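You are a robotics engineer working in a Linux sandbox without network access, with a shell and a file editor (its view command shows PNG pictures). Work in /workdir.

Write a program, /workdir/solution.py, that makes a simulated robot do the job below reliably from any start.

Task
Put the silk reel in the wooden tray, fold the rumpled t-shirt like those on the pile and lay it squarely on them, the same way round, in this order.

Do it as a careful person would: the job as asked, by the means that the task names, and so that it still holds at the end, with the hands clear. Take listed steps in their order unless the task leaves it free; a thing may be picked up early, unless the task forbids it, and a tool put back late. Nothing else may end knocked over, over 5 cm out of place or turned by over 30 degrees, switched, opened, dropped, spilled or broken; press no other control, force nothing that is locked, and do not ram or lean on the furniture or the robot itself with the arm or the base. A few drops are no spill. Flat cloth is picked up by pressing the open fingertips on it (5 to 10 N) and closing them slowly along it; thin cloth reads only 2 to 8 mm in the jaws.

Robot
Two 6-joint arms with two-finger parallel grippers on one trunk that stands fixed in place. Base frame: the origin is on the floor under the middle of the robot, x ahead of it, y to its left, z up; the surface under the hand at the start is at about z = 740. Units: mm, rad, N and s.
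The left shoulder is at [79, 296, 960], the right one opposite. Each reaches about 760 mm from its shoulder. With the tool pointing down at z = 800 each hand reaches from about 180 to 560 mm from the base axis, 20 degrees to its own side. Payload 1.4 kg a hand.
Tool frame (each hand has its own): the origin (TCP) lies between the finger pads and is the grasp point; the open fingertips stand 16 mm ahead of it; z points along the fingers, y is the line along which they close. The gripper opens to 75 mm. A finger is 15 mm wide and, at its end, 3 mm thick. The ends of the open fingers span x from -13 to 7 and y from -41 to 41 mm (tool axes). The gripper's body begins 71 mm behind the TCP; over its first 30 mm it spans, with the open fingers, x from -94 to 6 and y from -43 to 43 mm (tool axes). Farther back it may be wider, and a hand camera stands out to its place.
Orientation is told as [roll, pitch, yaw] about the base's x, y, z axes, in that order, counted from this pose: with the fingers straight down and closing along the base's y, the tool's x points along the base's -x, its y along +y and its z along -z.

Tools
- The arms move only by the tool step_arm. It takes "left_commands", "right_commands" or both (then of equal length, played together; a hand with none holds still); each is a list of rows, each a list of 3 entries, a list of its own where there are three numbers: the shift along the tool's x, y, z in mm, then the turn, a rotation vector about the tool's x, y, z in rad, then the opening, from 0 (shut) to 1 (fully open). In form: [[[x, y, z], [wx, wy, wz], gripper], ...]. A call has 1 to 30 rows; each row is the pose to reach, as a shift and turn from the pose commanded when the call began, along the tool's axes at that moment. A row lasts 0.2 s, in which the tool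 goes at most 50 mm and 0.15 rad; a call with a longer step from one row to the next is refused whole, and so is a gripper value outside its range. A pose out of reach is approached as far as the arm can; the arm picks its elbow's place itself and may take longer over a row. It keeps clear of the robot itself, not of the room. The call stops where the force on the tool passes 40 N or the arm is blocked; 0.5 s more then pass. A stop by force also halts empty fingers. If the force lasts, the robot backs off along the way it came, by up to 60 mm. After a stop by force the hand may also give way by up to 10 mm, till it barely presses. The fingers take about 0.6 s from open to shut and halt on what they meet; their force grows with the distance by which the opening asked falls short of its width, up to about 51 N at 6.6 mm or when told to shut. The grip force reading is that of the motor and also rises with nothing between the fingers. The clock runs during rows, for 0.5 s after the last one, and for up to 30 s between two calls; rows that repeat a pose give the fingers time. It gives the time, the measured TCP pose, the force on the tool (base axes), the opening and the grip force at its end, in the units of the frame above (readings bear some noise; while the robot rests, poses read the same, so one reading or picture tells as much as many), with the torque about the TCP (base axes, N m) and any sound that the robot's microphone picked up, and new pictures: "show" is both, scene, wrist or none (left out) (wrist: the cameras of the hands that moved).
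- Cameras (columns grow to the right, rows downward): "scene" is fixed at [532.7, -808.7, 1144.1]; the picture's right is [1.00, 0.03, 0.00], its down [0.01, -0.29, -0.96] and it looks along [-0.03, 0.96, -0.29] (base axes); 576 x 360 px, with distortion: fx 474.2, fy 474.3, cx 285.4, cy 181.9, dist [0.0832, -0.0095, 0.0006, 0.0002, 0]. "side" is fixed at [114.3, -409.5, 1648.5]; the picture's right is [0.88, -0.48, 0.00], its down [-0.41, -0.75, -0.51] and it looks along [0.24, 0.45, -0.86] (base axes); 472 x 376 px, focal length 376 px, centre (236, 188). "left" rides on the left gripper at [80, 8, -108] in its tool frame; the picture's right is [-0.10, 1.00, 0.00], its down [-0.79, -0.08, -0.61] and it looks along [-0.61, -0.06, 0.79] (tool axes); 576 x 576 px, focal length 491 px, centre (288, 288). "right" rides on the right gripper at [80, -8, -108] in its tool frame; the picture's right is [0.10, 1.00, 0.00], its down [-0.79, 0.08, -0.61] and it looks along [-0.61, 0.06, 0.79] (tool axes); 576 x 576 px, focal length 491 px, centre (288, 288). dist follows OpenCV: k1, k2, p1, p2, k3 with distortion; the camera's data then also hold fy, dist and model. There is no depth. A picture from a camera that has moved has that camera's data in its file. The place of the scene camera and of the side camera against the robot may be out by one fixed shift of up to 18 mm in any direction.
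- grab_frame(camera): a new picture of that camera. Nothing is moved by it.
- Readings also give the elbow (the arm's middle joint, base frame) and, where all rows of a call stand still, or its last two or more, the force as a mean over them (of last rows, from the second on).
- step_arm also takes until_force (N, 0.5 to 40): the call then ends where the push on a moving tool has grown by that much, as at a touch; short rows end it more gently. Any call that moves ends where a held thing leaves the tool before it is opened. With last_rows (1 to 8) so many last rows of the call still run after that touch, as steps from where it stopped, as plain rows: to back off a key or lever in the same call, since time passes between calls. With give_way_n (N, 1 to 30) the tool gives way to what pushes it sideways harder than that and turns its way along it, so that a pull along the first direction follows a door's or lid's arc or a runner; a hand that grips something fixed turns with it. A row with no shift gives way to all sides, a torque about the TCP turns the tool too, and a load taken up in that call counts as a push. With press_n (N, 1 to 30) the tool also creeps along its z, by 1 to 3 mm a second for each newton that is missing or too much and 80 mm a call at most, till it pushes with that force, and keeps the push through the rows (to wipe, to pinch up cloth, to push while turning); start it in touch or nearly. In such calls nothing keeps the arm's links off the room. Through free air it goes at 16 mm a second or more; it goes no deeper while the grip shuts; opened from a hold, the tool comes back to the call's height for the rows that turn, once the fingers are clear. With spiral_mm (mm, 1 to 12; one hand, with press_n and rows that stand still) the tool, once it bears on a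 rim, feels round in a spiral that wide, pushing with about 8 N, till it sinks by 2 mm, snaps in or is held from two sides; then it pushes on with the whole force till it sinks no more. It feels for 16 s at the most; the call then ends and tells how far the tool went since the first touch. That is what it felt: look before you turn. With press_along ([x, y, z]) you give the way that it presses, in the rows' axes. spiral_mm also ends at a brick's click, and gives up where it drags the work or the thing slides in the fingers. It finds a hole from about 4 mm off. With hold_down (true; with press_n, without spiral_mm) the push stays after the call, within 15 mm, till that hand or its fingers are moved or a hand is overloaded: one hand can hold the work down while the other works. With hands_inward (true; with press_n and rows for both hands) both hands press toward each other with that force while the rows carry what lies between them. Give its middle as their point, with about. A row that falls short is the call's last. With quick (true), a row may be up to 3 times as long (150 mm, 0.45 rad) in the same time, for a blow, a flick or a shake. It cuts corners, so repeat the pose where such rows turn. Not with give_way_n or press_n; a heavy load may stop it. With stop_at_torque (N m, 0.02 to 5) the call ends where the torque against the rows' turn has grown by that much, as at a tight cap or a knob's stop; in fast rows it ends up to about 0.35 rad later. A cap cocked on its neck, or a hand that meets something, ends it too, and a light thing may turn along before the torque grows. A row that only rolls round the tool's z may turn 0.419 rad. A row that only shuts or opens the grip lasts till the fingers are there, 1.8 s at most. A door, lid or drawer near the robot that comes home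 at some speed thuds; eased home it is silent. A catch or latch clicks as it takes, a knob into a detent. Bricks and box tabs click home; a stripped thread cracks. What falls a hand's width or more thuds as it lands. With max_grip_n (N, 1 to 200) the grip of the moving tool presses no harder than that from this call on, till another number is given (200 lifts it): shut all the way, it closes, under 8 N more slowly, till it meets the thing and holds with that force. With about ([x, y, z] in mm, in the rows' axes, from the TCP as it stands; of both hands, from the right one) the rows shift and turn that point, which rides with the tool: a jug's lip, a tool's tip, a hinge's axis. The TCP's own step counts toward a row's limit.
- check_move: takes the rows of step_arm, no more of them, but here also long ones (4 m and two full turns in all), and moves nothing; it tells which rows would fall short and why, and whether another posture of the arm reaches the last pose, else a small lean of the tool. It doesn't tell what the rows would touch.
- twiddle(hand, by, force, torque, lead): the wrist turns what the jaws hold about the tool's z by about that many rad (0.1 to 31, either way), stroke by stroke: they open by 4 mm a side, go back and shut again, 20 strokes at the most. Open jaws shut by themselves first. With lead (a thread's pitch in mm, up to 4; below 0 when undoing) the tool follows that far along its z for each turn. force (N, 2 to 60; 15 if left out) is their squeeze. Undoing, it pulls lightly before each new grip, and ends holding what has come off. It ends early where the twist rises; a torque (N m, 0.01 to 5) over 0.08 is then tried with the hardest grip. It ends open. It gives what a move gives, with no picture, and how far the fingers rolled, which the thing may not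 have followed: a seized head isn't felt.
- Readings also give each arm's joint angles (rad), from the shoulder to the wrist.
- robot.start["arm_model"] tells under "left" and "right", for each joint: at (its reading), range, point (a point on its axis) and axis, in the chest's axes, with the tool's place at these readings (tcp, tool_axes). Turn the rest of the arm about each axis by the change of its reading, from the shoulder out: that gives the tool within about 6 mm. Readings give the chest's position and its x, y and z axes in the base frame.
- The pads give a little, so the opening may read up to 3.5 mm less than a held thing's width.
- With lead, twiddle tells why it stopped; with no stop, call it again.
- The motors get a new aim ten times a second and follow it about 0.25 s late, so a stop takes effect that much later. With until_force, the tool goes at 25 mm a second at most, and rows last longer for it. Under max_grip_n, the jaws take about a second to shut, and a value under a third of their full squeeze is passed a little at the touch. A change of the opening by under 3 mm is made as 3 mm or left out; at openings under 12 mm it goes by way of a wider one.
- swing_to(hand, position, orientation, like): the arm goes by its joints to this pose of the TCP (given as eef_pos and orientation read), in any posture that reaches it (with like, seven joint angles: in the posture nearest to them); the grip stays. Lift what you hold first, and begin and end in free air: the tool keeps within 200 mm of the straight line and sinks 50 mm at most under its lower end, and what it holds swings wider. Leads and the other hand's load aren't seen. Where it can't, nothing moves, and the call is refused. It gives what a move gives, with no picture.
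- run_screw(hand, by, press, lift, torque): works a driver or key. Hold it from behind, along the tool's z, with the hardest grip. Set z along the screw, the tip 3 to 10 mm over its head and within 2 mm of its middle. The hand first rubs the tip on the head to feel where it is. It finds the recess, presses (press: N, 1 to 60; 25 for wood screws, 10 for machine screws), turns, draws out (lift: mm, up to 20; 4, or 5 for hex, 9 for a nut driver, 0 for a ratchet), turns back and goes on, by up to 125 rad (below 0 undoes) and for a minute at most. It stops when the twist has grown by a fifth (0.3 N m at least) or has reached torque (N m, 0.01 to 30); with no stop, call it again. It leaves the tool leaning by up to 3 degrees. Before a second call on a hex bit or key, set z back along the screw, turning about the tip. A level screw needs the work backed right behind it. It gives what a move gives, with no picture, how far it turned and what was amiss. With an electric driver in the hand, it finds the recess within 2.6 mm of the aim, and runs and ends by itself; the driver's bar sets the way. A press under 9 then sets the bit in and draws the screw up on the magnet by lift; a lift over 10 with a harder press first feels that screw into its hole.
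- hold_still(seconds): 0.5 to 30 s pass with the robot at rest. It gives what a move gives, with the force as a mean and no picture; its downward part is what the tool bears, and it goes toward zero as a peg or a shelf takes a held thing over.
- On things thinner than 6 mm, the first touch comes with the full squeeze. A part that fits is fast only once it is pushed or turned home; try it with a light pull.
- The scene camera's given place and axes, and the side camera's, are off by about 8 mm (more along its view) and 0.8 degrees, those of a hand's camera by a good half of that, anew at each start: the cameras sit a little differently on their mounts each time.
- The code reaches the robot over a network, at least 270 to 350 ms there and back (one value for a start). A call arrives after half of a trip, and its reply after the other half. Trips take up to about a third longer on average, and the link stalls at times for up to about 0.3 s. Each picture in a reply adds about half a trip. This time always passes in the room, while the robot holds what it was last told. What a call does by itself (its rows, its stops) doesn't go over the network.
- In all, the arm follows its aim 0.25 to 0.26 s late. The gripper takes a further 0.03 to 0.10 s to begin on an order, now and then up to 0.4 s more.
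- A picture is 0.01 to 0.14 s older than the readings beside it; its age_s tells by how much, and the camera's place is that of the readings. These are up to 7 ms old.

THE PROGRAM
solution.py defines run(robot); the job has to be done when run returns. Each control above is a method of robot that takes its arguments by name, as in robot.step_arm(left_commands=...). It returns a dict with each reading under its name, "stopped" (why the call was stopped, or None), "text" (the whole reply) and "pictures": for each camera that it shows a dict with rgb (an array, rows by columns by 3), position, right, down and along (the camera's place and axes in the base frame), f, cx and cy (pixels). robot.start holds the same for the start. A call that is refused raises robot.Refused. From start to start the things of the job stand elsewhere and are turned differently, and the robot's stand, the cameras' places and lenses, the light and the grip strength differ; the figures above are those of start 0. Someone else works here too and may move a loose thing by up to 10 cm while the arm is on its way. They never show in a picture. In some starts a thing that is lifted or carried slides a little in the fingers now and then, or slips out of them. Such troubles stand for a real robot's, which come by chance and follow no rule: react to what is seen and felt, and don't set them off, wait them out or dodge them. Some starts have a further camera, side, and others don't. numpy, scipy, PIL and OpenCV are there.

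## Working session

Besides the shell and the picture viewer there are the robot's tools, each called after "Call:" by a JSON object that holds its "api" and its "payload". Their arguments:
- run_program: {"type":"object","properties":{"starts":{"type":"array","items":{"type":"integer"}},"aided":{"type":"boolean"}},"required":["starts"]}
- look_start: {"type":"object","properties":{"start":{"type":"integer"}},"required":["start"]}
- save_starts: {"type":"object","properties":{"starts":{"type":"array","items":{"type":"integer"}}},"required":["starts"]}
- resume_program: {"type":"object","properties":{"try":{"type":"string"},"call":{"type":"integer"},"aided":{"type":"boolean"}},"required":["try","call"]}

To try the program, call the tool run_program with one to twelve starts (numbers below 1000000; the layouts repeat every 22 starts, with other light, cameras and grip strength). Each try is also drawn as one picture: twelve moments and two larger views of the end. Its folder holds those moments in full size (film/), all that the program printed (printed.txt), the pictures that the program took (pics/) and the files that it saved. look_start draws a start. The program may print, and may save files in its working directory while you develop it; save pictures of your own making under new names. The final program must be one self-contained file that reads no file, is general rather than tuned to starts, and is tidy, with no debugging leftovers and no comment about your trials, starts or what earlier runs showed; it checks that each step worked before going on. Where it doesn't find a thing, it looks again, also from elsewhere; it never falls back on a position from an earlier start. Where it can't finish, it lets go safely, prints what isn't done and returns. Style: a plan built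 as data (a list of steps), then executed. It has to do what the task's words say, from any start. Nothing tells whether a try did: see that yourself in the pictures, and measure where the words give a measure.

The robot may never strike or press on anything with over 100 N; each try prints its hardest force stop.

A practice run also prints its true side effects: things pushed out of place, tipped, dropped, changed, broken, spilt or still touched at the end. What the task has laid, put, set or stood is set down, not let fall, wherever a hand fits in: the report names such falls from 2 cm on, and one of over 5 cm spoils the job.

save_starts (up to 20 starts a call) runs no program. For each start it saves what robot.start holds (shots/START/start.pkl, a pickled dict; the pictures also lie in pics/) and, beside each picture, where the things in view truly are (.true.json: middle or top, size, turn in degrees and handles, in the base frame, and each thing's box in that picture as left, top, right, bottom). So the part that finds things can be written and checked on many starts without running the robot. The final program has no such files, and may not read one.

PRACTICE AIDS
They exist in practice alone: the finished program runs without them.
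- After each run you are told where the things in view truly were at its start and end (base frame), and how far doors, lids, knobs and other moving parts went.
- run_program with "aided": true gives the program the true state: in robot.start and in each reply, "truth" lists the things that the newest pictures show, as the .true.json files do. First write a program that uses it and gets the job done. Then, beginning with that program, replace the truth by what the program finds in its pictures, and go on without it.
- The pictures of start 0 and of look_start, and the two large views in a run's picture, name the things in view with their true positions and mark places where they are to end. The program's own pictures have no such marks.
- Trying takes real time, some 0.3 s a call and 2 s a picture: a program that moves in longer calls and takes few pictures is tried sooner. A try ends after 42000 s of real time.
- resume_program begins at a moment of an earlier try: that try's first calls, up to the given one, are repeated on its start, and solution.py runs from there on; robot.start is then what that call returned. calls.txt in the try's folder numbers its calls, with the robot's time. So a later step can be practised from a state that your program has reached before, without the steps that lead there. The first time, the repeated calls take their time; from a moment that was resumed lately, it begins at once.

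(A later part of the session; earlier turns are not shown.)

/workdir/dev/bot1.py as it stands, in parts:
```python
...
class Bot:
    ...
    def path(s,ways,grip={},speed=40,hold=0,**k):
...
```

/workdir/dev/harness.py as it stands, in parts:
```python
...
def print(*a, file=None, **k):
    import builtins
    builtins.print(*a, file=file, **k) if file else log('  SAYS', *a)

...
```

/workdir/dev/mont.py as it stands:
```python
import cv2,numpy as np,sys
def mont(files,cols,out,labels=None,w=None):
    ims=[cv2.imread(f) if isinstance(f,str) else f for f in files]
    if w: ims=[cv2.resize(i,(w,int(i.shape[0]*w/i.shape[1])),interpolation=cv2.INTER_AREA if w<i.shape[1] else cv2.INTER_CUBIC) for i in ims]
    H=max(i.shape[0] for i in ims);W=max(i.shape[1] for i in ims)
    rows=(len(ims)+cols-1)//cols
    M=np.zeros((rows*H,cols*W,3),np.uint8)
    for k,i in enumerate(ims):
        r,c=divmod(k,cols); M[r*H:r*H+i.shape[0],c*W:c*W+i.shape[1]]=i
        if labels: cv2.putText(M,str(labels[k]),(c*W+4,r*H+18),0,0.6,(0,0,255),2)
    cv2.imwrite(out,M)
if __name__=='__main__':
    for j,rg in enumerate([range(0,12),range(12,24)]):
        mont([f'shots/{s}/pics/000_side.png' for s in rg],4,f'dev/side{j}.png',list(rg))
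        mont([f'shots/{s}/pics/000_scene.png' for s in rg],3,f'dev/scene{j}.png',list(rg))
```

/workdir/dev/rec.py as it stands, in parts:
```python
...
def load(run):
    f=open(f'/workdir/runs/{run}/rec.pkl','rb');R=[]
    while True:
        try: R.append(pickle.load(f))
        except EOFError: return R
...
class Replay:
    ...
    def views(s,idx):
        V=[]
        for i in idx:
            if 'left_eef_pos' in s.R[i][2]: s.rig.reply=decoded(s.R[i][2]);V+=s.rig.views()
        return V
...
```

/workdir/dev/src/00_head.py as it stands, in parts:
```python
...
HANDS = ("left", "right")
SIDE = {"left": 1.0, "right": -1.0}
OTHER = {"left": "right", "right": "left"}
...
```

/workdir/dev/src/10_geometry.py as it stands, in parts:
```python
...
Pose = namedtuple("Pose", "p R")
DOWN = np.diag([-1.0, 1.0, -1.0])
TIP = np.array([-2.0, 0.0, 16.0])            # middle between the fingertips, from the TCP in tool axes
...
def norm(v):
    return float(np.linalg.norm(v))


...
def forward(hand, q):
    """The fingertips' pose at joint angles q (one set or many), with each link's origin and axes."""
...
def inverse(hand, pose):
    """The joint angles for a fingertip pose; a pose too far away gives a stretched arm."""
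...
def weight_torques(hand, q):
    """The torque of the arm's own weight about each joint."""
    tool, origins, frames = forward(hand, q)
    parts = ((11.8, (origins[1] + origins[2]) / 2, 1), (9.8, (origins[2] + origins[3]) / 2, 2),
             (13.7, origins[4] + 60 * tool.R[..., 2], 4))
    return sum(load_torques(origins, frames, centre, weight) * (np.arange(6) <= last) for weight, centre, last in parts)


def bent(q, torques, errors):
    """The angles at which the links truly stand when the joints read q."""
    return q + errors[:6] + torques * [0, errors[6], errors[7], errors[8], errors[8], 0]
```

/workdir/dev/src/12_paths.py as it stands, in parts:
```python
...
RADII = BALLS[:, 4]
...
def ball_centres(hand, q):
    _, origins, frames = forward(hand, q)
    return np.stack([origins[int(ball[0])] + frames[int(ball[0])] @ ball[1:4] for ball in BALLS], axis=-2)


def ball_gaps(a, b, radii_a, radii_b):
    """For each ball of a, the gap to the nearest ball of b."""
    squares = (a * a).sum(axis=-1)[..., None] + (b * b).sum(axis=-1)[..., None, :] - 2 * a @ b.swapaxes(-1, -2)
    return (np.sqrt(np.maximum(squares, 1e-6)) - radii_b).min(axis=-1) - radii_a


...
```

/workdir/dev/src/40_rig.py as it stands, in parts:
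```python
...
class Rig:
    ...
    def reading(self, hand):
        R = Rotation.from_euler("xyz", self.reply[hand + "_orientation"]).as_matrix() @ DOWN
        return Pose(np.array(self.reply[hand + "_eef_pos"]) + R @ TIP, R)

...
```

```bash
cd /workdir/dev; cat src/10_geometry.py | sed -n 1,129p; sed -n '/^D t/,/^E t/p' /workdir/runs/105_start285/log.txt | grep -E "^#?1(6|5)[0-9]" | cut -c1-100
```

```text
# ---------------------------------------------------------------- geometry and kinematics

Pose = namedtuple("Pose", "p R")
DOWN = np.diag([-1.0, 1.0, -1.0])
TIP = np.array([-2.0, 0.0, 16.0])            # middle between the fingertips, from the TCP in tool axes
WRIST_TO_TIP = TIP + [44.0, 0.0, 166.3]
UPPER_ARM, FOREARM = 264.0, np.hypot(245.0, 60.0)
LINK_OFFSETS = np.array([(0, 0, 0), (20, 0, 0), (0, 0, UPPER_ARM), (245, 0, 60), (0, 0, -74), (0, 0, 0)])
JOINT_AXES = (2, 1, 1, 1, 0, 2)
JOINT_ZEROS = np.array([0, 0, -np.pi / 2, -np.pi / 2, 0, 0])
JOINT_LOW = np.array([-2.55, -1.50, 0.30, -1.55, -1.55, -2.07])
JOINT_HIGH = np.array([2.55, 2.02, 3.02, 1.55, 1.55, 2.07])


def turned(axis, angle):
    """The turn about a base axis (0, 1 or 2), for one angle or an array of them."""
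    i, j = (axis + 1) % 3, (axis + 2) % 3
    R = np.zeros(np.shape(angle) + (3, 3))
    R[..., axis, axis] = 1
    R[..., i, i] = R[..., j, j] = np.cos(angle)
    R[..., j, i], R[..., i, j] = np.sin(angle), -np.sin(angle)
    return R


def rotvec(R):
    return Rotation.from_matrix(R).as_rotvec()


def norm(v):
    return float(np.linalg.norm(v))


def unit(v):
    return np.asarray(v, float) / max(norm(v), 1e-9)


def wrap(a):
    return (a + np.pi) % (2 * np.pi) - np.pi


def heading(v):
    return np.arctan2(np.asarray(v)[..., 1], np.asarray(v)[..., 0])


def direction(a):
    return np.array([np.cos(a), np.sin(a)])


def resampled(track, times, new_times):
    return np.column_stack([np.interp(new_times, times, column) for column in np.transpose(track)])


def at_height(xy, h):
    """The point h mm over the table at xy, for one place or many."""
    return np.insert(np.asarray(xy, float)[..., :2], 2, TABLE_Z + h, axis=-1)


def shoulder(hand):
    return np.array([60.0, 300.0 * SIDE[hand], 960.0])


def azimuth(hand, p):
    return heading(np.asarray(p)[:2] - shoulder(hand)[:2])


def reach(hand, p):
    return norm(np.asarray(p)[:2] - shoulder(hand)[:2])


def attitude(yaw, tilt=0.0):
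    """Fingers down, the camera facing along yaw, then the fingertips swung out that way by tilt."""
    return turned(2, yaw) @ turned(1, -np.asarray(tilt)) @ DOWN


def angles_of(R):
    """The yaw and the tilt of an attitude."""
    yaw = wrap(heading(R[:, 1]) - np.pi / 2)
    return yaw, np.arctan2(R[:2, 2] @ direction(yaw), -R[2, 2])


def forward(hand, q):
    """The fingertips' pose at joint angles q (one set or many), with each link's origin and axes."""
    p, R = shoulder(hand) + np.zeros(q.shape[:-1] + (3,)), np.eye(3)
    origins, frames = [], []
    for joint, axis in enumerate(JOINT_AXES):
        p = p + R @ LINK_OFFSETS[joint]
        R = R @ turned(axis, q[..., joint] + JOINT_ZEROS[joint])
        origins.append(p)
        frames.append(R)
    return Pose(p + R @ DOWN @ WRIST_TO_TIP, R @ DOWN), origins, frames


def inverse(hand, pose):
    """The joint angles for a fingertip pose; a pose too far away gives a stretched arm."""
    w = pose.p - pose.R @ WRIST_TO_TIP - shoulder(hand)
    swing = heading(w)
    A = turned(2, -swing) @ pose.R
    lean = np.arcsin(np.clip(A[1, 2], -1, 1))
    pitch = np.arctan2(-A[0, 2], -A[2, 2])
    G = turned(0, -lean) @ turned(1, -pitch) @ A @ DOWN
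    r, z = np.hypot(w[0], w[1]) - 20 + 74 * np.sin(pitch), w[2] + 74 * np.cos(pitch)
    bend = np.arccos(np.clip((r * r + z * z - UPPER_ARM ** 2 - FOREARM ** 2) / (2 * UPPER_ARM * FOREARM), -1, 1))
    lift = np.arctan2(r, z) - np.arctan2(FOREARM * np.sin(bend), UPPER_ARM + FOREARM * np.cos(bend))
    elbow = bend + np.arctan2(60, 245)
    return np.array([swing, lift, elbow, pitch + np.pi - lift - elbow, lean, heading(G[:, 0])])


def load_torques(origins, frames, point, weight):
    """The torque (N m) about each joint of a weight (N) that hangs at a point."""
    torques = []
    for origin, frame, axis in zip(origins, frames, JOINT_AXES):
        lever = point - origin
        torques.append(lever[..., 0] * frame[..., 1, axis] - lever[..., 1] * frame[..., 0, axis])
    return 1e-3 * weight * np.stack(torques, axis=-1)


def weight_torques(hand, q):
    """The torque of the arm's own weight about each joint."""
    tool, origins, frames = forward(hand, q)
    parts = ((11.8, (origins[1] + origins[2]) / 2, 1), (9.8, (origins[2] + origins[3]) / 2, 2),
             (13.7, origins[4] + 60 * tool.R[..., 2], 4))
    return sum(load_torques(origins, frames, centre, weight) * (np.arange(6) <= last) for weight, centre, last in parts)


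def bent(q, torques, errors):
    """The angles at which the links truly stand when the joints read q."""
    return q + errors[:6] + torques * [0, errors[6], errors[7], errors[8], errors[8], 0]

#151 step_arm real 3 t 275.6 w 71.8 61.9  
#153 step_arm real 19 t 277.2 w 71.8 61.9  
#154 step_arm real 52 t 279.2 w 71.5 61.7  
155 step_arm real 127 t 283.4 w 22.1 18.7 stopped in row 7 (left hand): the held thing left the tool
#156 swing_to real 32 t 284.4 w 19.4 18.7  
#157 swing_to real 40 t 285.4 w 19.4 18.7  
#159 step_arm real 74 t 287.3 w 19.7 18.7  
#160 step_arm real 86 t 289.3 w 19.4 18.7  
#161 step_arm real 370 t 295.5 w 8.9 8.2  
#163 step_arm real 77 t 298.0 w 8.6 7.9  
#165 step_arm real 98 t 301.4 w 8.4 7.7  
167 step_arm real 145 t 306.6 w 8.2 7.4  {'the right upper arm leant on something, up to 5 N': ''}
#169 step_arm real 92 t 310.2 w 8.2 7.2  
```

```bash
cd /workdir/dev; cat > ln2.py <<'EOF'
from rec import *
run,n=sys.argv[1],int(sys.argv[2]);rp=Replay(run)
j=max(i for i in range(n) if 'left_eef_pos' in rp.R[i][2]);rp.views([j]);k=rp.R[n][1];Q={}
for h in HANDS:
    s=rp.rig.reading(h);p0=s.p-s.R@TIP
    Q[h]=np.array([inverse(h,Pose(p0+s.R@r[0]+s.R@Rotation.from_rotvec(r[1]).as_matrix()@TIP,s.R@Rotation.from_rotvec(r[1]).as_matrix())) for r in k[h+'_commands']])
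C={h:ball_centres(h,Q[h]) for h in HANDS}
for i in range(len(Q['left'])):
    r,l=C['right'][i],C['left'][i]
    g=ball_gaps(l,r[17:],RADII,RADII[17:]);o=ball_gaps(r[:13],r[17:21],RADII[:13],RADII[17:21])
    print(i,Q['right'][i],'tip',forward('right',Q['right'][i])[0].p.round(),'elbow',r[21].round(),'to left %.0f(%d) own %.0f(%d)'%(g.min(),g.argmin(),o.min(),o.argmin()))
EOF
python3 ln2.py 105_start285 167; grep -E "^#?[0-9]+ step" /workdir/runs/104_start263/log.txt | sed -n '/w 8/p' | head -8; grep -E "^#?[0-9]+ step" /workdir/runs/105_start277/log.txt | sed -n '/w 8/p' | head -8; cat /workdir/runs/105_start285/printed.txt | head
```

```text
0 [0.37 0.5  1.32 0.86 0.36 0.07] tip [476. -72. 950.] elbow [ 198. -247. 1191.] to left 207(8) own 157(12)
1 [0.32 0.42 1.44 0.82 0.36 0.03] tip [468. -96. 950.] elbow [ 182. -259. 1201.] to left 207(8) own 152(12)
2 [0.27 0.33 1.57 0.77 0.36 0.  ] tip [ 458. -124.  949.] elbow [ 162. -272. 1210.] to left 211(8) own 147(12)
3 [ 0.22  0.24  1.69  0.73  0.34 -0.02] tip [ 448. -152.  949.] elbow [ 142. -282. 1216.] to left 206(8) own 142(12)
4 [ 0.16  0.16  1.79  0.7   0.31 -0.04] tip [ 437. -181.  948.] elbow [ 122. -290. 1221.] to left 197(8) own 137(12)
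5 [ 0.1   0.08  1.88  0.68  0.28 -0.05] tip [ 426. -209.  948.] elbow [ 102. -296. 1223.] to left 189(8) own 133(12)
6 [ 0.05  0.01  1.95  0.67  0.24 -0.05] tip [ 415. -237.  947.] elbow [  82. -299. 1224.] to left 178(8) own 129(12)
7 [-0.01 -0.06  2.02  0.66  0.21 -0.02] tip [ 404. -266.  947.] elbow [  63. -300. 1223.] to left 166(8) own 126(12)
8 [-0.08 -0.13  2.08  0.65  0.19  0.03] tip [ 391. -293.  947.] elbow [  46. -299. 1222.] to left 154(8) own 116(8)
9 [-0.15 -0.19  2.13  0.66  0.18  0.09] tip [ 375. -319.  946.] elbow [  31. -295. 1219.] to left 134(8) own 104(8)
10 [-0.24 -0.25  2.18  0.67  0.2   0.17] tip [ 358. -344.  946.] elbow [  17. -289. 1216.] to left 113(8) own 95(8)
11 [-0.34 -0.29  2.22  0.68  0.21  0.26] tip [ 343. -370.  946.] elbow [   7. -281. 1213.] to left 94(8) own 90(8)
12 [-0.43 -0.34  2.25  0.67  0.22  0.36] tip [ 330. -397.  946.] elbow [  -1. -272. 1209.] to left 76(8) own 91(8)
13 [-0.53 -0.37  2.28  0.66  0.23  0.45] tip [ 316. -424.  947.] elbow [  -5. -262. 1206.] to left 61(8) own 95(8)
14 [-0.63 -0.4   2.31  0.63  0.22  0.54] tip [ 301. -451.  947.] elbow [  -7. -251. 1203.] to left 51(8) own 101(8)
15 [-0.71 -0.42  2.33  0.6   0.21  0.62] tip [ 286. -476.  947.] elbow [  -7. -242. 1201.] to left 46(8) own 105(12)
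16 [-0.78 -0.44  2.36  0.56  0.19  0.68] tip [ 272. -500.  947.] elbow [  -5. -235. 1199.] to left 45(8) own 103(12)
17 [-0.78 -0.44  2.36  0.56  0.19  0.68] tip [ 272. -500.  947.] elbow [  -5. -235. 1199.] to left 45(8) own 103(12)
18 [-0.78 -0.44  2.36  0.56  0.19  0.68] tip [ 272. -500.  947.] elbow [  -5. -235. 1199.] to left 45(8) own 103(12)
19 [-0.78 -0.44  2.36  0.56  0.19  0.68] tip [ 272. -500.  947.] elbow [  -5. -235. 1199.] to left 45(8) own 103(12)
#170 step_arm real 171 t 318.8 w 8.6 8.6  
#172 step_arm real 101 t 321.4 w 8.4 8.6  
#175 step_arm real 130 t 326.1 w 8.2 8.4  
138 step_arm real 172 t 284.3 w 13.5 14.4 stopped in row 8 (left hand): the held thing left the tool; the commanded pose is now the measured one {'stopped in row 8 (left hand)': 'the held thing left the tool; the commanded pose is now the measured one'}
#144 step_arm real 251 t 296.8 w 8.6 8.9  
#146 step_arm real 84 t 299.7 w 8.6 8.7  
#148 step_arm real 97 t 303.4 w 8.4 8.6  
#150 step_arm real 123 t 308.8 w 8.0 8.4  
```

```bash
cd /workdir/dev; ls /workdir/runs/*/rec.pkl | wc -l; ls /workdir/runs/08[56]*/rec.pkl; cat > ln3.py <<'EOF'
from rec import *
out=[]
for f in sorted(glob.glob('/workdir/runs/*/rec.pkl')):
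    run=f.split('/')[-2]
    if run[:3] not in ('085','086','088','089','097','104','105'): continue
    R=load(run);last=None
    def reading(r,h):
        A=Rotation.from_euler("xyz",r[h+"_orientation"]).as_matrix()@DOWN;return np.array(r[h+"_eef_pos"]),A
    for n,(name,k,r) in enumerate(R):
        if name=='step_arm' and 'left_commands' in k and 'right_commands' in k:
            Q={}
            for h in HANDS:
                p0,A=reading(last,h);Q[h]=np.array([inverse(h,Pose(p0+A@x[0]+A@Rotation.from_rotvec(x[1]).as_matrix()@TIP,A@Rotation.from_rotvec(x[1]).as_matrix())) for x in k[h+'_commands']])
            C={h:ball_centres(h,Q[h]) for h in HANDS}
            for h in HANDS:
                g=ball_gaps(C[OTHER[h]],C[h][:,17:],RADII,RADII[17:]);e=C[h][:,21]*[1,SIDE[h],1];i=np.argmin(np.hypot(e[:,0]+150,e[:,1]))
                o=ball_gaps(C[h][:,:10],C[h][:,17:21],RADII[:10],RADII[17:21])
                out.append((run,n,h[0],any('leant' in a for a in r),g.min(),g.min(0).argmin(),np.hypot(e[i,0]+150,e[i,1]),e[i].round(),Q[h][:,1].min().round(2),o.min().round()))
        if 'left_eef_pos' in r: last=r
pickle.dump(out,open('/tmp/ln3.pkl','wb'))
for key in (4,6,8):
    print(key)
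    for o in sorted(out,key=lambda o:o[key])[:8]: print(*o[:4],'%.0f'%o[4],o[5],'%.0f'%o[6],*o[7:])
print('leant')
for o in out:
    if o[3] and o[2]=='r': print(*o[:4],'%.0f'%o[4],o[5],'%.0f'%o[6],*o[7:])
EOF
time python3 ln3.py
```

```text
288
/workdir/runs/085_start185/rec.pkl
/workdir/runs/085_start44/rec.pkl
/workdir/runs/085_start55/rec.pkl
/workdir/runs/085_start57/rec.pkl
/workdir/runs/085_start61/rec.pkl
/workdir/runs/086_start40/rec.pkl
/workdir/runs/086_start51/rec.pkl
/workdir/runs/086_start54/rec.pkl
/workdir/runs/086_start56/rec.pkl
/workdir/runs/086_start58/rec.pkl
/workdir/runs/086_start87/rec.pkl
4
104_start252 102 l False 2 10 541 [ 307.  289. 1095.] 1.03 254.0
105_start265 90 l False 8 10 546 [ 301.  308. 1105.] 0.99 256.0
086_start54 92 l False 10 10 540 [ 299.  301. 1107.] 0.98 249.0
104_start252 89 l False 11 10 539 [ 304.  291. 1100.] 1.01 254.0
097_start221 90 l False 12 10 552 [ 306.  312. 1097.] 1.03 258.0
088_start203 111 l False 13 10 551 [ 306.  309. 1097.] 1.03 239.0
105_start285 108 l False 13 10 548 [ 314.  292. 1082.] 1.09 239.0
097_start241 107 l False 13 10 527 [ 304.  267. 1096.] 1.03 254.0
6
097_start236 172 r False 34 8 231 [ -45.  206. 1169.] -0.66 64.0
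089_start22 70 l False 440 19 237 [ -29.  204. 1176.] -0.61 24.0
105_start264 70 l False 441 21 238 [ -29.  205. 1177.] -0.6 26.0
104_start242 70 l False 441 21 239 [ -28.  205. 1178.] -0.6 25.0
097_start220 70 l False 442 19 239 [ -28.  205. 1178.] -0.6 25.0
085_start44 64 l False 442 19 239 [ -26.  205. 1178.] -0.6 25.0
089_start66 70 l False 441 21 240 [ -26.  205. 1179.] -0.6 26.0
104_start249 50 l False 441 21 241 [ -26.  206. 1179.] -0.59 22.0
8
088_start200 181 r False 507 21 325 [ -80.  317. 1169.] -0.66 20.0
097_start236 172 r False 34 8 231 [ -45.  206. 1169.] -0.66 64.0
088_start212 162 r False 513 21 301 [ -81.  293. 1169.] -0.65 21.0
104_start242 183 r False 62 10 314 [ -75.  305. 1174.] -0.63 28.0
086_start54 168 r False 495 21 328 [ -71.  318. 1175.] -0.62 21.0
104_start253 146 r False 139 8 327 [ -72.  318. 1175.] -0.62 28.0
085_start44 66 l False 459 21 268 [ -16.  232. 1194.] -0.61 23.0
088_start203 180 r False 508 21 325 [ -70.  315. 1177.] -0.61 21.0
leant
085_start61 178 r True 31 8 314 [  10.  270. 1212.] -0.3 66.0
086_start87 161 r True 46 6 313 [  20.  263. 1213.] -0.29 97.0
086_start87 163 r True 54 8 329 [  34.  273. 1218.] -0.22 122.0
105_start285 167 r True 45 8 276 [  -5.  235. 1199.] -0.44 90.0
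real	0m9.102s
user	0m7.817s
sys	0m1.347s
```

```bash
cd /workdir/dev; cat > ln4.py <<'EOF'
from rec import *
out=[]
for f in sorted(glob.glob('/workdir/runs/*/rec.pkl')):
    run=f.split('/')[-2]
    if int(run[:3])<66: continue
    R=load(run);last=None
    def reading(r,h):
        A=Rotation.from_euler("xyz",r[h+"_orientation"]).as_matrix()@DOWN;return np.array(r[h+"_eef_pos"]),A
    for n,(name,k,r) in enumerate(R):
        if name=='step_arm' and 'left_commands' in k and 'right_commands' in k:
            Q={}
            for h in HANDS:
                p0,A=reading(last,h);Q[h]=np.array([inverse(h,Pose(p0+A@x[0]+A@Rotation.from_rotvec(x[1]).as_matrix()@TIP,A@Rotation.from_rotvec(x[1]).as_matrix())) for x in [[[0,0,0],[0,0,0]]]+k[h+'_commands']])
            C={h:ball_centres(h,Q[h]) for h in HANDS};_,O,F=forward('right',Q['right']);_,OL,FL=forward('left',Q['left'])
            s=np.linspace(-0.3,1,27);ax=O[1][:,None]+s[:,None]*(O[2]-O[1])[:,None]
            D=np.linalg.norm(C['left'][:,:,None]-ax[:,None],axis=-1)-RADII[:,None]-45
            i,b,j=np.unravel_index(D.argmin(),D.shape);lean=any('leant' in a for a in r)
            if D.min()<62 or lean:
                loc=(ax[i,j]-OL[5][i])@FL[5][i];loc2=(C['left'][i,b]-O[1][i])@F[1][i]
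                print(run,n,'LEAN' if lean else '    ','gap %.0f ball %d row %d/%d s %.2f'%(D.min(),b,i,len(ax),s[j]),'in left hand',loc.round(),'in upper arm',loc2.round(),'perball',D.min(axis=(0,2))[3:12].round().astype(int),'qR',Q['right'][i][:3])
        if 'left_eef_pos' in r: last=r
EOF
time python3 ln4.py | sort -k3,3 -s | cut -c1-200 | sed 's/  */ /g' | head -70
```

```text
066_start0 81 gap 60 ball 10 row 17/20 s 1.00 in left hand [147. -69. 110.] in upper arm [136. 45. 294.] perball [194 154 140 104 203 234 74 60 62] qR [0.61 1.07 0.75]
066_start11 118 gap 44 ball 8 row 14/16 s 0.30 in left hand [-213. -19. 9.] in upper arm [83. 67. 83.] perball [216 202 135 108 105 44 79 65 83] qR [0.15 0.39 1.61]
066_start11 120 gap 45 ball 8 row 0/19 s 0.35 in left hand [-212. -21. 11.] in upper arm [83. 68. 92.] perball [218 204 137 111 106 45 81 67 89] qR [0.16 0.37 1.61]
066_start13 58 gap 52 ball 10 row 11/13 s 1.00 in left hand [ 26. -142. 91.] in upper arm [133. 22. 299.] perball [204 142 125 92 159 166 63 52 55] qR [0.32 1.01 0.86]
066_start13 60 gap 48 ball 10 row 0/4 s 1.00 in left hand [ 33. -144. 87.] in upper arm [128. 27. 300.] perball [202 139 124 92 160 169 61 48 56] qR [0.31 1.01 0.84]
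066_start13 62 gap 55 ball 11 row 0/2 s 1.00 in left hand [ 57. -123. 121.] in upper arm [ 63. 128. 287.] perball [213 163 141 103 181 190 72 57 55] qR [0.3 1.18 0.8 ]
066_start13 63 gap 55 ball 10 row 0/7 s 1.00 in left hand [ 63. -121. 120.] in upper arm [137. 25. 290.] perball [212 163 141 103 183 193 70 55 55] qR [0.3 1.21 0.78]
066_start13 64 gap 53 ball 10 row 0/6 s 1.00 in left hand [ 64. -121. 119.] in upper arm [135. 27. 291.] perball [211 162 140 102 183 193 69 53 56] qR [0.3 1.23 0.77]
066_start13 66 gap 39 ball 10 row 6/7 s 1.00 in left hand [ 59. -132. 92.] in upper arm [120. 25. 295.] perball [198 140 126 93 167 179 57 39 55] qR [0.3 1.1 0.78]
066_start13 68 gap 51 ball 10 row 1/18 s 1.00 in left hand [ 56. -142. 99.] in upper arm [128. 36. 302.] perball [194 100 134 102 173 184 68 51 57] qR [0.29 1.14 0.8 ]
066_start13 105 gap 46 ball 11 row 18/20 s 1.00 in left hand [-111. -50. 99.] in upper arm [ 51. 114. 315.] perball [183 100 116 78 102 56 54 50 46] qR [0.2 0.96 0.99]
066_start13 107 gap 48 ball 11 row 0/5 s 1.00 in left hand [-112. -49. 109.] in upper arm [ 62. 113. 311.] perball [208 192 124 85 109 63 63 59 48] qR [0.2 0.94 0.96]
066_start13 109 gap 54 ball 11 row 0/3 s 1.00 in left hand [-120. -21. 140.] in upper arm [ 92. 98. 313.] perball [229 224 149 107 141 101 93 95 54] qR [0.24 1.09 1.01]
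066_start13 110 gap 55 ball 11 row 0/7 s 1.00 in left hand [-115. -20. 151.] in upper arm [ 99. 95. 307.] perball [236 230 156 112 150 112 99 101 55] qR [0.24 1.12 1.04]
066_start13 111 gap 56 ball 11 row 0/5 s 1.00 in left hand [-114. -21. 153.] in upper arm [100. 96. 306.] perball [237 232 158 113 152 114 100 102 56] qR [0.24 1.12 1.05]
066_start13 113 gap 51 ball 11 row 5/7 s 1.00 in left hand [-128. -21. 113.] in upper arm [ 78. 101. 321.] perball [209 202 127 90 114 72 72 73 51] qR [0.24 1.05 1.02]
066_start13 115 gap 35 ball 8 row 14/16 s 0.35 in left hand [-219. -10. -54.] in upper arm [64. 74. 90.] perball [192 201 142 109 100 35 96 91 54] qR [-0.32 0.26 1.75]
066_start13 117 gap 37 ball 8 row 0/19 s 0.40 in left hand [-222. -6. -50.] in upper arm [ 68. 74. 102.] perball [195 205 145 122 103 37 104 90 76] qR [-0.32 0.24 1.76]
066_start13 131 gap 48 ball 10 row 9/11 s 1.00 in left hand [ 125. -122. 41.] in upper arm [116. 51. 310.] perball [170 97 120 101 186 222 66 48 90] qR [0.21 0.69 0.87]
066_start13 133 gap 41 ball 10 row 0/15 s 1.00 in left hand [ 134. -117. 29.] in upper arm [101. 58. 315.] perball [163 92 117 101 187 225 63 41 96] qR [0.21 0.7 0.85]
066_start13 142 gap 36 ball 10 row 4/19 s 1.00 in left hand [ 102. -143. 24.] in upper arm [110. 38. 302.] perball [168 85 113 98 175 208 59 36 90] qR [0.36 0.62 0.97]
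066_start15 116 gap 34 ball 8 row 15/17 s 0.25 in left hand [-206. -47. -30.] in upper arm [50. 83. 70.] perball [208 190 131 117 95 34 87 72 102] qR [0.08 0.24 1.8 ]
066_start15 118 gap 38 ball 8 row 0/18 s 0.30 in left hand [-211. -44. -29.] in upper arm [56. 83. 82.] perball [212 196 137 122 100 38 94 80 109] qR [0.09 0.21 1.82]
066_start15 152 gap 30 ball 8 row 14/18 s 0.30 in left hand [-191. -60. -60.] in upper arm [22. 90. 75.] perball [184 167 123 127 85 30 132 147 140] qR [-0.58 -0.49 2.22]
066_start15 154 gap 34 ball 8 row 0/14 s 0.30 in left hand [-200. -54. -63.] in upper arm [29. 92. 83.] perball [191 170 128 126 91 34 124 131 131] qR [-0.59 -0.5 2.21]
066_start17 130 gap 54 ball 8 row 16/18 s 0.30 in left hand [-229. 2. 3.] in upper arm [91. 73. 85.] perball [227 224 152 130 118 54 105 94 107] qR [0.07 0.34 1.66]
066_start17 132 gap 59 ball 8 row 0/18 s 0.35 in left hand [-235. 3. 2.] in upper arm [95. 76. 98.] perball [232 230 159 138 123 59 114 103 117] qR [0.07 0.32 1.69]
066_start17 153 gap 35 ball 10 row 18/20 s 1.00 in left hand [ 120. -126. 37.] in upper arm [101. 44. 317.] perball [169 101 118 99 185 221 59 35 92] qR [0.38 0.74 0.79]
066_start17 156 gap 37 ball 10 row 0/19 s 1.00 in left hand [ 123. -129. 36.] in upper arm [100. 51. 317.] perball [172 104 122 103 189 225 63 37 97] qR [0.37 0.75 0.78]
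066_start19 133 gap 50 ball 8 row 14/16 s 0.40 in left hand [-210. -40. 14.] in upper arm [ 82. 77. 102.] perball [221 200 137 110 109 50 78 62 84] qR [0.21 0.5 1.43]
066_start19 135 gap 53 ball 8 row 0/18 s 0.40 in left hand [-220. -30. 10.] in upper arm [ 88. 75. 112.] perball [225 207 142 115 113 53 85 70 89] qR [0.21 0.48 1.45]
066_start20 68 gap 62 ball 10 row 7/8 s 1.00 in left hand [ 14. -162. 89.] in upper arm [132. 24. 328.] perball [218 156 138 106 172 176 76 62 66] qR [0.41 1.12 0.74]
066_start20 70 gap 60 ball 10 row 0/19 s 1.00 in left hand [ 24. -151. 104.] in upper arm [130. 27. 327.] perball [211 116 141 106 177 181 74 60 67] qR [0.41 1.25 0.7 ]
066_start20 109 gap 55 ball 11 row 21/23 s 1.00 in left hand [-86. -60. 156.] in upper arm [ 93. 109. 273.] perball [213 124 144 104 128 78 86 84 55] qR [0.2 0.8 1.27]
066_start20 111 gap 58 ball 11 row 0/4 s 1.00 in left hand [-90. -67. 150.] in upper arm [ 90. 115. 277.] perball [226 213 143 104 126 75 83 79 58] qR [0.21 0.77 1.29]
066_start20 119 gap 34 ball 8 row 14/16 s 0.35 in left hand [-216. -11. -63.] in upper arm [57. 78. 87.] perball [179 186 136 135 96 34 116 109 86] qR [-0.26 0.02 2.01]
066_start20 121 gap 36 ball 8 row 0/19 s 0.40 in left hand [-219. -9. -63.] in upper arm [ 60. 79. 100.] perball [182 189 139 140 98 36 120 111 118] qR [-0.25 0. 2.03]
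066_start20 141 gap 61 ball 10 row 14/16 s 1.00 in left hand [ 131. -136. 41.] in upper arm [142. 41. 278.] perball [172 89 126 114 192 229 80 61 95] qR [0.29 0.54 1.1 ]
066_start20 144 gap 57 ball 10 row 0/18 s 1.00 in left hand [ 136. -131. 30.] in upper arm [135. 44. 288.] perball [167 85 124 112 191 230 77 57 96] qR [0.29 0.57 1.08]
066_start3 59 gap 58 ball 11 row 3/4 s 1.00 in left hand [ -27. -139. 121.] in upper arm [ 77. 104. 335.] perball [230 177 145 107 167 161 83 75 58] qR [0.52 1.21 0.78]
066_start3 61 gap 53 ball 11 row 0/2 s 1.00 in left hand [ -27. -133. 120.] in upper arm [ 73. 99. 335.] perball [227 179 141 102 165 157 81 76 53] qR [0.53 1.21 0.76]
066_start3 62 gap 55 ball 11 row 1/7 s 1.00 in left hand [ -35. -133. 123.] in upper arm [ 74. 98. 339.] perball [229 182 143 105 165 157 85 81 55] qR [0.53 1.26 0.76]
066_start3 63 gap 54 ball 11 row 0/6 s 1.00 in left hand [ -36. -133. 120.] in upper arm [ 72. 97. 341.] perball [229 181 142 104 164 157 84 81 54] qR [0.53 1.26 0.74]
066_start3 65 gap 54 ball 11 row 0/8 s 1.00 in left hand [ -36. -134. 119.] in upper arm [ 72. 97. 341.] perball [223 169 136 101 157 150 79 74 54] qR [0.53 1.26 0.74]
066_start3 67 gap 46 ball 10 row 4/20 s 1.00 in left hand [ -35. -134. 93.] in upper arm [125. 24. 302.] perball [210 128 123 87 140 128 58 46 50] qR [0.41 0.94 0.94]
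066_start3 110 gap 49 ball 8 row 17/19 s 0.35 in left hand [-221. -5. 7.] in upper arm [90. 67. 90.] perball [222 218 148 126 113 49 100 87 104] qR [0.11 0.38 1.61]
066_start3 112 gap 52 ball 8 row 0/18 s 0.40 in left hand [-225. -5. 6.] in upper arm [ 92. 68. 104.] perball [225 221 152 130 116 52 104 92 109] qR [0.13 0.36 1.62]
066_start3 132 gap 26 ball 10 row 15/17 s 1.00 in left hand [ 105. -113. 36.] in upper arm [103. 12. 309.] perball [154 84 100 79 166 202 43 26 71] qR [0.44 0.72 0.87]
066_start3 135 gap 28 ball 10 row 0/21 s 1.00 in left hand [ 105. -112. 40.] in upper arm [108. 11. 304.] perball [156 85 102 80 168 204 45 28 69] qR [0.44 0.69 0.91]
066_start5 123 gap 51 ball 10 row 24/26 s 1.00 in left hand [ 70. -139. 69.] in upper arm [ 97. 21. 359.] perball [188 128 120 91 173 199 62 51 85] qR [0.49 0.98 0.46]
066_start5 125 gap 52 ball 10 row 0/16 s 1.00 in left hand [ 77. -146. 60.] in upper arm [ 93. 29. 363.] perball [188 125 123 97 178 205 66 52 95] qR [0.48 0.95 0.48]
066_start5 155 gap 23 ball 10 row 15/17 s 1.00 in left hand [ 97. -108. 36.] in upper arm [102. -6. 305.] perball [148 78 92 70 158 194 36 23 62] qR [0.51 0.69 0.94]
066_start9 59 gap 49 ball 11 row 25/27 s 1.00 in left hand [ -10. -124. 147.] in upper arm [106. 87. 275.] perball [224 153 143 110 164 164 86 76 49] qR [0.35 0.86 1.14]
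066_start9 61 gap 46 ball 11 row 1/4 s 1.00 in left hand [ 19. -113. 154.] in upper arm [ 92. 99. 264.] perball [227 160 141 107 163 164 90 88 46] qR [0.34 0.92 1.12]
066_start9 63 gap 53 ball 11 row 1/2 s 1.00 in left hand [ -0. -105. 179.] in upper arm [110. 89. 257.] perball [243 186 161 122 186 183 105 103 53] qR [0.33 1.08 1.06]
066_start9 64 gap 52 ball 11 row 0/7 s 0.95 in left hand [ -1. -109. 173.] in upper arm [108. 90. 253.] perball [248 194 163 123 186 184 113 117 52] qR [0.33 1.09 1.05]
066_start9 65 gap 52 ball 11 row 0/6 s 0.95 in left hand [ -3. -107. 175.] in upper arm [110. 88. 252.] perball [249 195 164 124 187 185 115 119 52] qR [0.33 1.09 1.05]
066_start9 67 gap 43 ball 11 row 5/6 s 1.00 in left hand [ 10. -114. 154.] in upper arm [ 91. 95. 263.] perball [228 165 144 108 169 172 93 94 43] qR [0.33 0.99 1.02]
066_start9 69 gap 51 ball 11 row 2/19 s 1.00 in left hand [ 39. -120. 143.] in upper arm [ 74. 119. 266.] perball [199 106 135 105 170 180 75 53 51] qR [0.32 0.95 1.05]
066_start9 105 gap 56 ball 10 row 12/14 s 1.00 in left hand [ 117. -121. 38.] in upper arm [ 93. 24. 371.] perball [165 107 113 94 181 217 66 56 90] qR [0.46 1.02 0.42]
066_start9 107 gap 55 ball 10 row 0/21 s 1.00 in left hand [ 124. -120. 30.] in upper arm [ 88. 29. 372.] perball [162 104 114 96 183 184 67 55 89] qR [0.45 0.98 0.45]
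066_start9 117 gap 43 ball 8 row 14/16 s 0.25 in left hand [-213. -52. -28.] in upper arm [52. 92. 66.] perball [216 198 142 129 105 43 100 85 115] qR [0.07 0.16 1.88]
066_start9 119 gap 47 ball 8 row 0/18 s 0.30 in left hand [-218. -51. -27.] in upper arm [58. 94. 77.] perball [221 204 147 135 109 47 106 92 122] qR [0.08 0.14 1.89]
066_start9 133 gap 60 ball 10 row 3/26 s 1.00 in left hand [ 97. -167. 46.] in upper arm [121. 49. 333.] perball [200 128 139 119 197 226 82 60 115] qR [0.44 0.68 0.9 ]
066_start9 149 gap 31 ball 8 row 15/19 s 0.25 in left hand [-210. 32. -51.] in upper arm [66. 67. 69.] perball [174 197 134 138 94 31 147 163 142] qR [-0.79 -0.53 2.31]
066_start9 151 gap 22 ball 8 row 5/14 s 0.00 in left hand [-201. -23. -26.] in upper arm [42. 73. -2.] perball [171 186 125 109 87 22 107 112 113] qR [-0.74 -0.16 2.24]
068_start3 14 gap 49 ball 8 row 17/20 s 0.35 in left hand [-221. -5. 8.] in upper arm [90. 66. 90.] perball [222 218 148 125 113 49 99 87 103] qR [0.11 0.38 1.61]
068_start3 16 gap 51 ball 8 row 0/18 s 0.40 in left hand [-225. -4. 5.] in upper arm [ 92. 67. 105.] perball [225 221 151 130 116 51 104 92 109] qR [0.13 0.36 1.62]
069_start13 6 gap 53 ball 11 row 3/4 s 1.00 in left hand [-117. -18. 145.] in upper arm [ 95. 95. 311.] perball [223 220 145 103 128 75 89 91 53] qR [0.24 1.08 1.02]
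069_start13 8 gap 52 ball 11 row 0/3 s 1.00 in left hand [-120. -16. 139.] in upper arm [ 92. 95. 314.] perball [227 223 148 105 139 99 92 95 52] qR [0.24 1.08 1.02]
real	0m13.519s
user	0m12.674s
sys	0m0.884s
```

```bash
cd /workdir/dev; python3 ln4.py > /tmp/ln4.txt; grep LEAN /tmp/ln4.txt | sed 's/  */ /g; s/perball.*qR/qR/'; echo; grep -v LEAN /tmp/ln4.txt | grep "ball 8" | grep -v "row 0/" | sort -k4,4n | awk '!s[substr($1,5)]++' | head -14 | sed 's/  */ /g; s/perball.*qR/qR/'; grep -h "leant" /workdir/runs/*/log.txt | grep -o "the [a-z ']* leant on[^']*" | sed 's/, up.*//' | sort | uniq -c
```

```text
085_start61 178 LEAN gap 26 ball 8 row 1/12 s 0.05 in left hand [-202. -37. -34.] in upper arm [37. 81. 18.] qR [-0.55 -0.3 2.29]
086_start87 161 LEAN gap 4 ball 8 row 16/20 s -0.15 in left hand [-155. 30. 7.] in upper arm [ 64. 22. -37.] qR [-0.81 -0.27 2.25]
086_start87 163 LEAN gap 8 ball 8 row 0/12 s -0.10 in left hand [-160. 20. 13.] in upper arm [ 63. 32. -32.] qR [-0.81 -0.28 2.25]
105_start285 167 LEAN gap 35 ball 8 row 17/21 s 0.00 in left hand [-184. 65. -3.] in upper arm [91. 38. 6.] qR [-0.78 -0.44 2.36]

085_start57 148 gap -13 ball 8 row 2/17 s -0.15 in left hand [-152. -20. -9.] in upper arm [ 34. 36. -46.] qR [-0.86 -0.17 2.26]
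083_start13 143 gap -4 ball 8 row 2/16 s -0.10 in left hand [-153. -15. 5.] in upper arm [ 46. 37. -33.] qR [-0.88 -0.15 2.17]
084_start35 146 gap -3 ball 8 row 4/23 s -0.15 in left hand [-158. -11. 2.] in upper arm [ 49. 35. -41.] qR [-0.9 -0.17 2.23]
085_start185 145 gap 15 ball 8 row 5/13 s -0.05 in left hand [-192. -32. -32.] in upper arm [ 30. 72. -14.] qR [-0.75 -0.12 2.33]
083_start9 150 gap 17 ball 8 row 5/14 s -0.05 in left hand [-183. -44. -18.] in upper arm [ 26. 75. -19.] qR [-0.81 -0.02 2.19]
104_start255 169 gap 19 ball 8 row 3/13 s 0.00 in left hand [-198. -12. -16.] in upper arm [53. 63. -6.] qR [-0.83 -0.1 2.23]
097_start233 170 gap 20 ball 8 row 4/13 s -0.10 in left hand [-195. 1. -4.] in upper arm [ 64. 53. -22.] qR [-0.79 -0.03 2.23]
105_start277 152 gap 20 ball 8 row 4/13 s -0.10 in left hand [-195. -2. -6.] in upper arm [ 61. 56. -22.] qR [-0.79 -0.04 2.22]
084_start170 165 gap 21 ball 8 row 6/14 s -0.05 in left hand [-205. 6. -36.] in upper arm [ 53. 65. -11.] qR [-0.7 -0.24 2.45]
105_start285 169 gap 21 ball 8 row 3/13 s -0.10 in left hand [-184. 22. 7.] in upper arm [ 70. 45. -32.] qR [-0.78 -0.17 2.31]
086_start40 175 gap 22 ball 8 row 2/13 s 0.00 in left hand [-191. -46. -26.] in upper arm [30. 79. -3.] qR [-0.73 -0.21 2.25]
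104_start263 179 gap 22 ball 8 row 3/13 s -0.10 in left hand [-195. 13. -2.] in upper arm [ 64. 57. -24.] qR [-0.78 -0.12 2.25]
105_start273 148 gap 22 ball 8 row 6/14 s -0.10 in left hand [-205. -20. -34.] in upper arm [ 47. 71. -23.] qR [-0.67 -0.13 2.36]
088_start218 149 gap 23 ball 8 row 3/13 s 0.00 in left hand [-206. -13. -33.] in upper arm [50. 70. 6.] qR [-0.66 -0.18 2.3 ]
      3 the left forearm leant on something
      2 the right forearm leant on something
      6 the right upper arm leant on something
```

View /workdir/runs/105_start285/film.png

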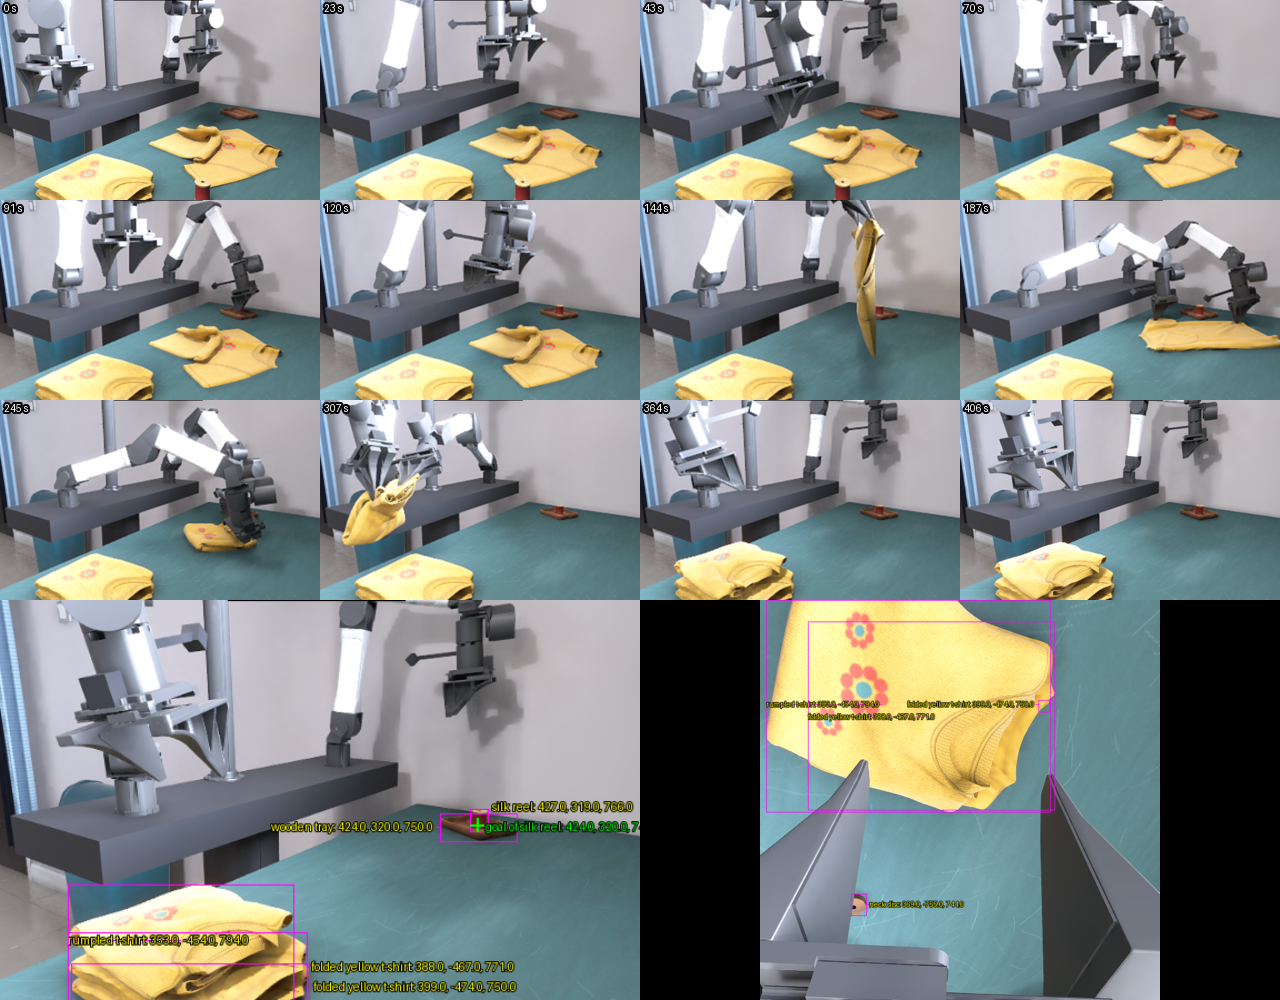

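```bash
cd /workdir/dev; grep -H "leant" /workdir/runs/*/log.txt | sed 's/.*runs.//; s/.log.txt//' | awk '{printf "%s ", $1; match($0,/the [a-z]* [a-z ]* leant on something, up to [0-9]* N/); print substr($0,RSTART,RLENGTH)}'; cat > ln5.py <<'EOF'
from rec import *
out=[]
for f in sorted(glob.glob('/workdir/runs/*/rec.pkl')):
    run=f.split('/')[-2]
    if int(run[:3])<54: continue
    R=load(run);last=None
    cal=pickle.load(open(f'/workdir/runs/{run}/cal.pkl','rb')) if os.path.exists(f'/workdir/runs/{run}/cal.pkl') else None
    if not cal: continue
    def reading(r,h):
        A=Rotation.from_euler("xyz",r[h+"_orientation"]).as_matrix()@DOWN;return np.array(r[h+"_eef_pos"]),A
    for n,(name,k,r) in enumerate(R):
        if name=='step_arm' and 'left_commands' in k and 'right_commands' in k:
            Q={}
            for h in HANDS:
                p0,A=reading(last,h);q=np.array([inverse(h,Pose(p0+A@x[0]+A@Rotation.from_rotvec(x[1]).as_matrix()@TIP,A@Rotation.from_rotvec(x[1]).as_matrix())) for x in [[[0,0,0],[0,0,0]]]+k[h+'_commands']]);Q[h]=bent(q,weight_torques(h,q),cal[h][0])
            out.append((run,n,[a for a in r if 'leant' in a],Q))
        if 'left_eef_pos' in r: last=r
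pickle.dump(out,open('/tmp/ln5.pkl','wb'))
def table(Q,a,b):
    A,B=ball_centres(a,Q[a]),ball_centres(b,Q[b]);return (np.linalg.norm(A[:,:,None]-B[:,None],axis=-1)-RADII[:,None]-RADII).min(0)
for a in HANDS:
    T=np.array([table(o[3],a,'right') for o in out]);lean=np.array([bool(o[2]) for o in out])
    for i in np.nonzero(lean)[0]:
        rank=(T[~lean]<T[i]-0.01).sum(0)+1e4*(T[i]>70)+1e4*(T.std(0)<5);o=np.argsort(rank.ravel())[:4]
        print(a,out[i][0],out[i][1],out[i][2][0][4:20],[(int(j//len(RADII)),int(j%len(RADII)),int(T[i].ravel()[j]),int(rank.ravel()[j])) for j in o])
EOF
python3 ln5.py
```

```text
006_start38:15 the left forearm leant on something, up to 7 N
008_start0:15 the right forearm leant on something, up to 4 N
015_start16:56 the right forearm leant on something, up to 6 N
019_start17:60 the left forearm leant on something, up to 25 N
019_start17:62 the left forearm leant on something, up to 40 N
085_start61:178 the right upper arm leant on something, up to 5 N
086_start109:163 the right upper arm leant on something, up to 7 N
086_start109:165 the right upper arm leant on something, up to 4 N
086_start87:161 the right upper arm leant on something, up to 6 N
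086_start87:163 the right upper arm leant on something, up to 4 N
105_start285:167 the right upper arm leant on something, up to 5 N
left 085_start61 178 right upper arm  [(8, 17, 20, 8), (0, 1, 45, 40), (0, 0, 53, 47), (8, 18, 45, 75)]
left 086_start87 161 right upper arm  [(11, 18, 40, 0), (9, 18, 31, 0), (6, 17, 27, 0), (6, 18, 35, 0)]
left 086_start87 163 right upper arm  [(11, 17, 64, 2), (11, 18, 50, 2), (6, 17, 38, 2), (9, 17, 54, 4)]
left 105_start285 167 right upper arm  [(0, 0, 42, 2), (2, 1, 9, 3), (2, 7, 63, 5), (0, 1, 35, 8)]
right 085_start61 178 right upper arm  [(17, 8, 62, 252), (8, 17, 62, 252), (19, 16, 63, 294), (15, 19, 54, 294)]
right 086_start87 161 right upper arm  [(14, 20, 45, 451), (15, 20, 23, 451), (20, 15, 23, 451), (20, 14, 45, 451)]
right 086_start87 163 right upper arm  [(20, 15, 22, 406), (20, 14, 44, 406), (19, 16, 66, 406), (14, 20, 44, 406)]
right 105_start285 167 right upper arm  [(14, 20, 39, 250), (14, 19, 57, 250), (15, 19, 52, 250), (15, 20, 18, 250)]
```

```bash
cd /workdir/runs/105_start285; ls film; python3 - <<'EOF'
import cv2,glob,pickle,numpy as np
fs=sorted(glob.glob('film/*'))
im=cv2.imread([f for f in fs if '09' in f or '307' in f][0]);print(im.shape)
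cv2.imwrite('/workdir/dev/t.png',cv2.resize(im[:300,:400],None,fx=2.5,fy=2.5,interpolation=cv2.INTER_CUBIC))
EOF
cd /workdir/dev; python3 - <<'EOF'
from rec import *
R=load('105_start285')
for n in (165,167,169): print({k:v for k,v in R[n][2].items() if k.startswith(('left_','right_'))})
EOF
```

```text
00_0s.png
01_23s.png
02_43s.png
03_70s.png
04_91s.png
05_120s.png
06_144s.png
07_187s.png
08_245s.png
09_307s.png
10_364s.png
11_406s.png
(400, 640, 3)
{'left_eef_pos': [422.3, 19.3, 964.7], 'left_orientation': [-0.223, 0.043, 0.7], 'left_force': [3.5, -1.6, -1.0], 'left_moment': [-0.03, -0.03, 0.02], 'left_gripper_width': 8.4, 'left_gripper_force': 32.8, 'left_joint angles': [0.527, 0.609, 0.0, 1.121, 1.216, 1.456, 1.244], 'left_elbow': [208.1, 214.0, 1177.0], 'right_eef_pos': [474.9, -62.7, 962.5], 'right_orientation': [0.313, -0.492, 0.529], 'right_force': [2.6, 4.2, 1.1], 'right_moment': [-0.01, -0.07, -0.12], 'right_gripper_width': 7.7, 'right_gripper_force': 23.2, 'right_joint angles': [0.403, 0.564, 0.0, 1.223, 0.902, 1.201, -0.119], 'right_elbow': [207.9, -236.9, 1183.0]}
{'left_eef_pos': [274.6, -375.3, 947.2], 'left_orientation': [-0.968, -0.183, 0.536], 'left_force': [1.0, -3.6, -0.2], 'left_mean force': [0.3, -1.23, -1.54], 'left_moment': [0.25, 0.17, -0.1], 'left_gripper_width': 8.2, 'left_gripper_force': 31.4, 'left_joint angles': [1.272, 1.117, 0.0, 0.635, 0.442, 1.869, 1.557], 'left_elbow': [135.9, 53.9, 1076.0], 'right_eef_pos': [265.5, -482.0, 955.9], 'right_orientation': [-0.227, -0.639, 0.037], 'right_force': [1.1, 3.9, 2.5], 'right_mean force': [1.32, 3.63, 2.81], 'right_moment': [0.18, -0.01, 0.08], 'right_gripper_width': 7.4, 'right_gripper_force': 21.9, 'right_joint angles': [-0.799, -0.426, 0.0, 2.346, 0.602, 1.286, -0.67], 'right_elbow': [-2.1,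 -236.1, 1200.0]}
{'left_eef_pos': [404.9, -360.7, 796.2], 'left_orientation': [-1.147, -0.293, 0.634], 'left_force': [-2.4, 1.8, 1.8], 'left_moment': [0.18, 0.08, -0.03], 'left_gripper_width': 8.2, 'left_gripper_force': 31.3, 'left_joint angles': [1.093, 1.501, 0.0, 0.606, -0.115, 1.833, 1.367], 'left_elbow': [190.9, 49.1, 978.2], 'right_eef_pos': [399.4, -468.4, 816.0], 'right_orientation': [0.031, -0.447, 0.012], 'right_force': [-3.4, 3.4, 2.6], 'right_moment': [0.09, 0.05, 0.02], 'right_gripper_width': 7.2, 'right_gripper_force': 21.1, 'right_joint angles': [-0.515, 0.4, 0.0, 2.044, 0.321, 1.323, -0.487], 'right_elbow': [167.0, -360.1, 1203.1]}
```

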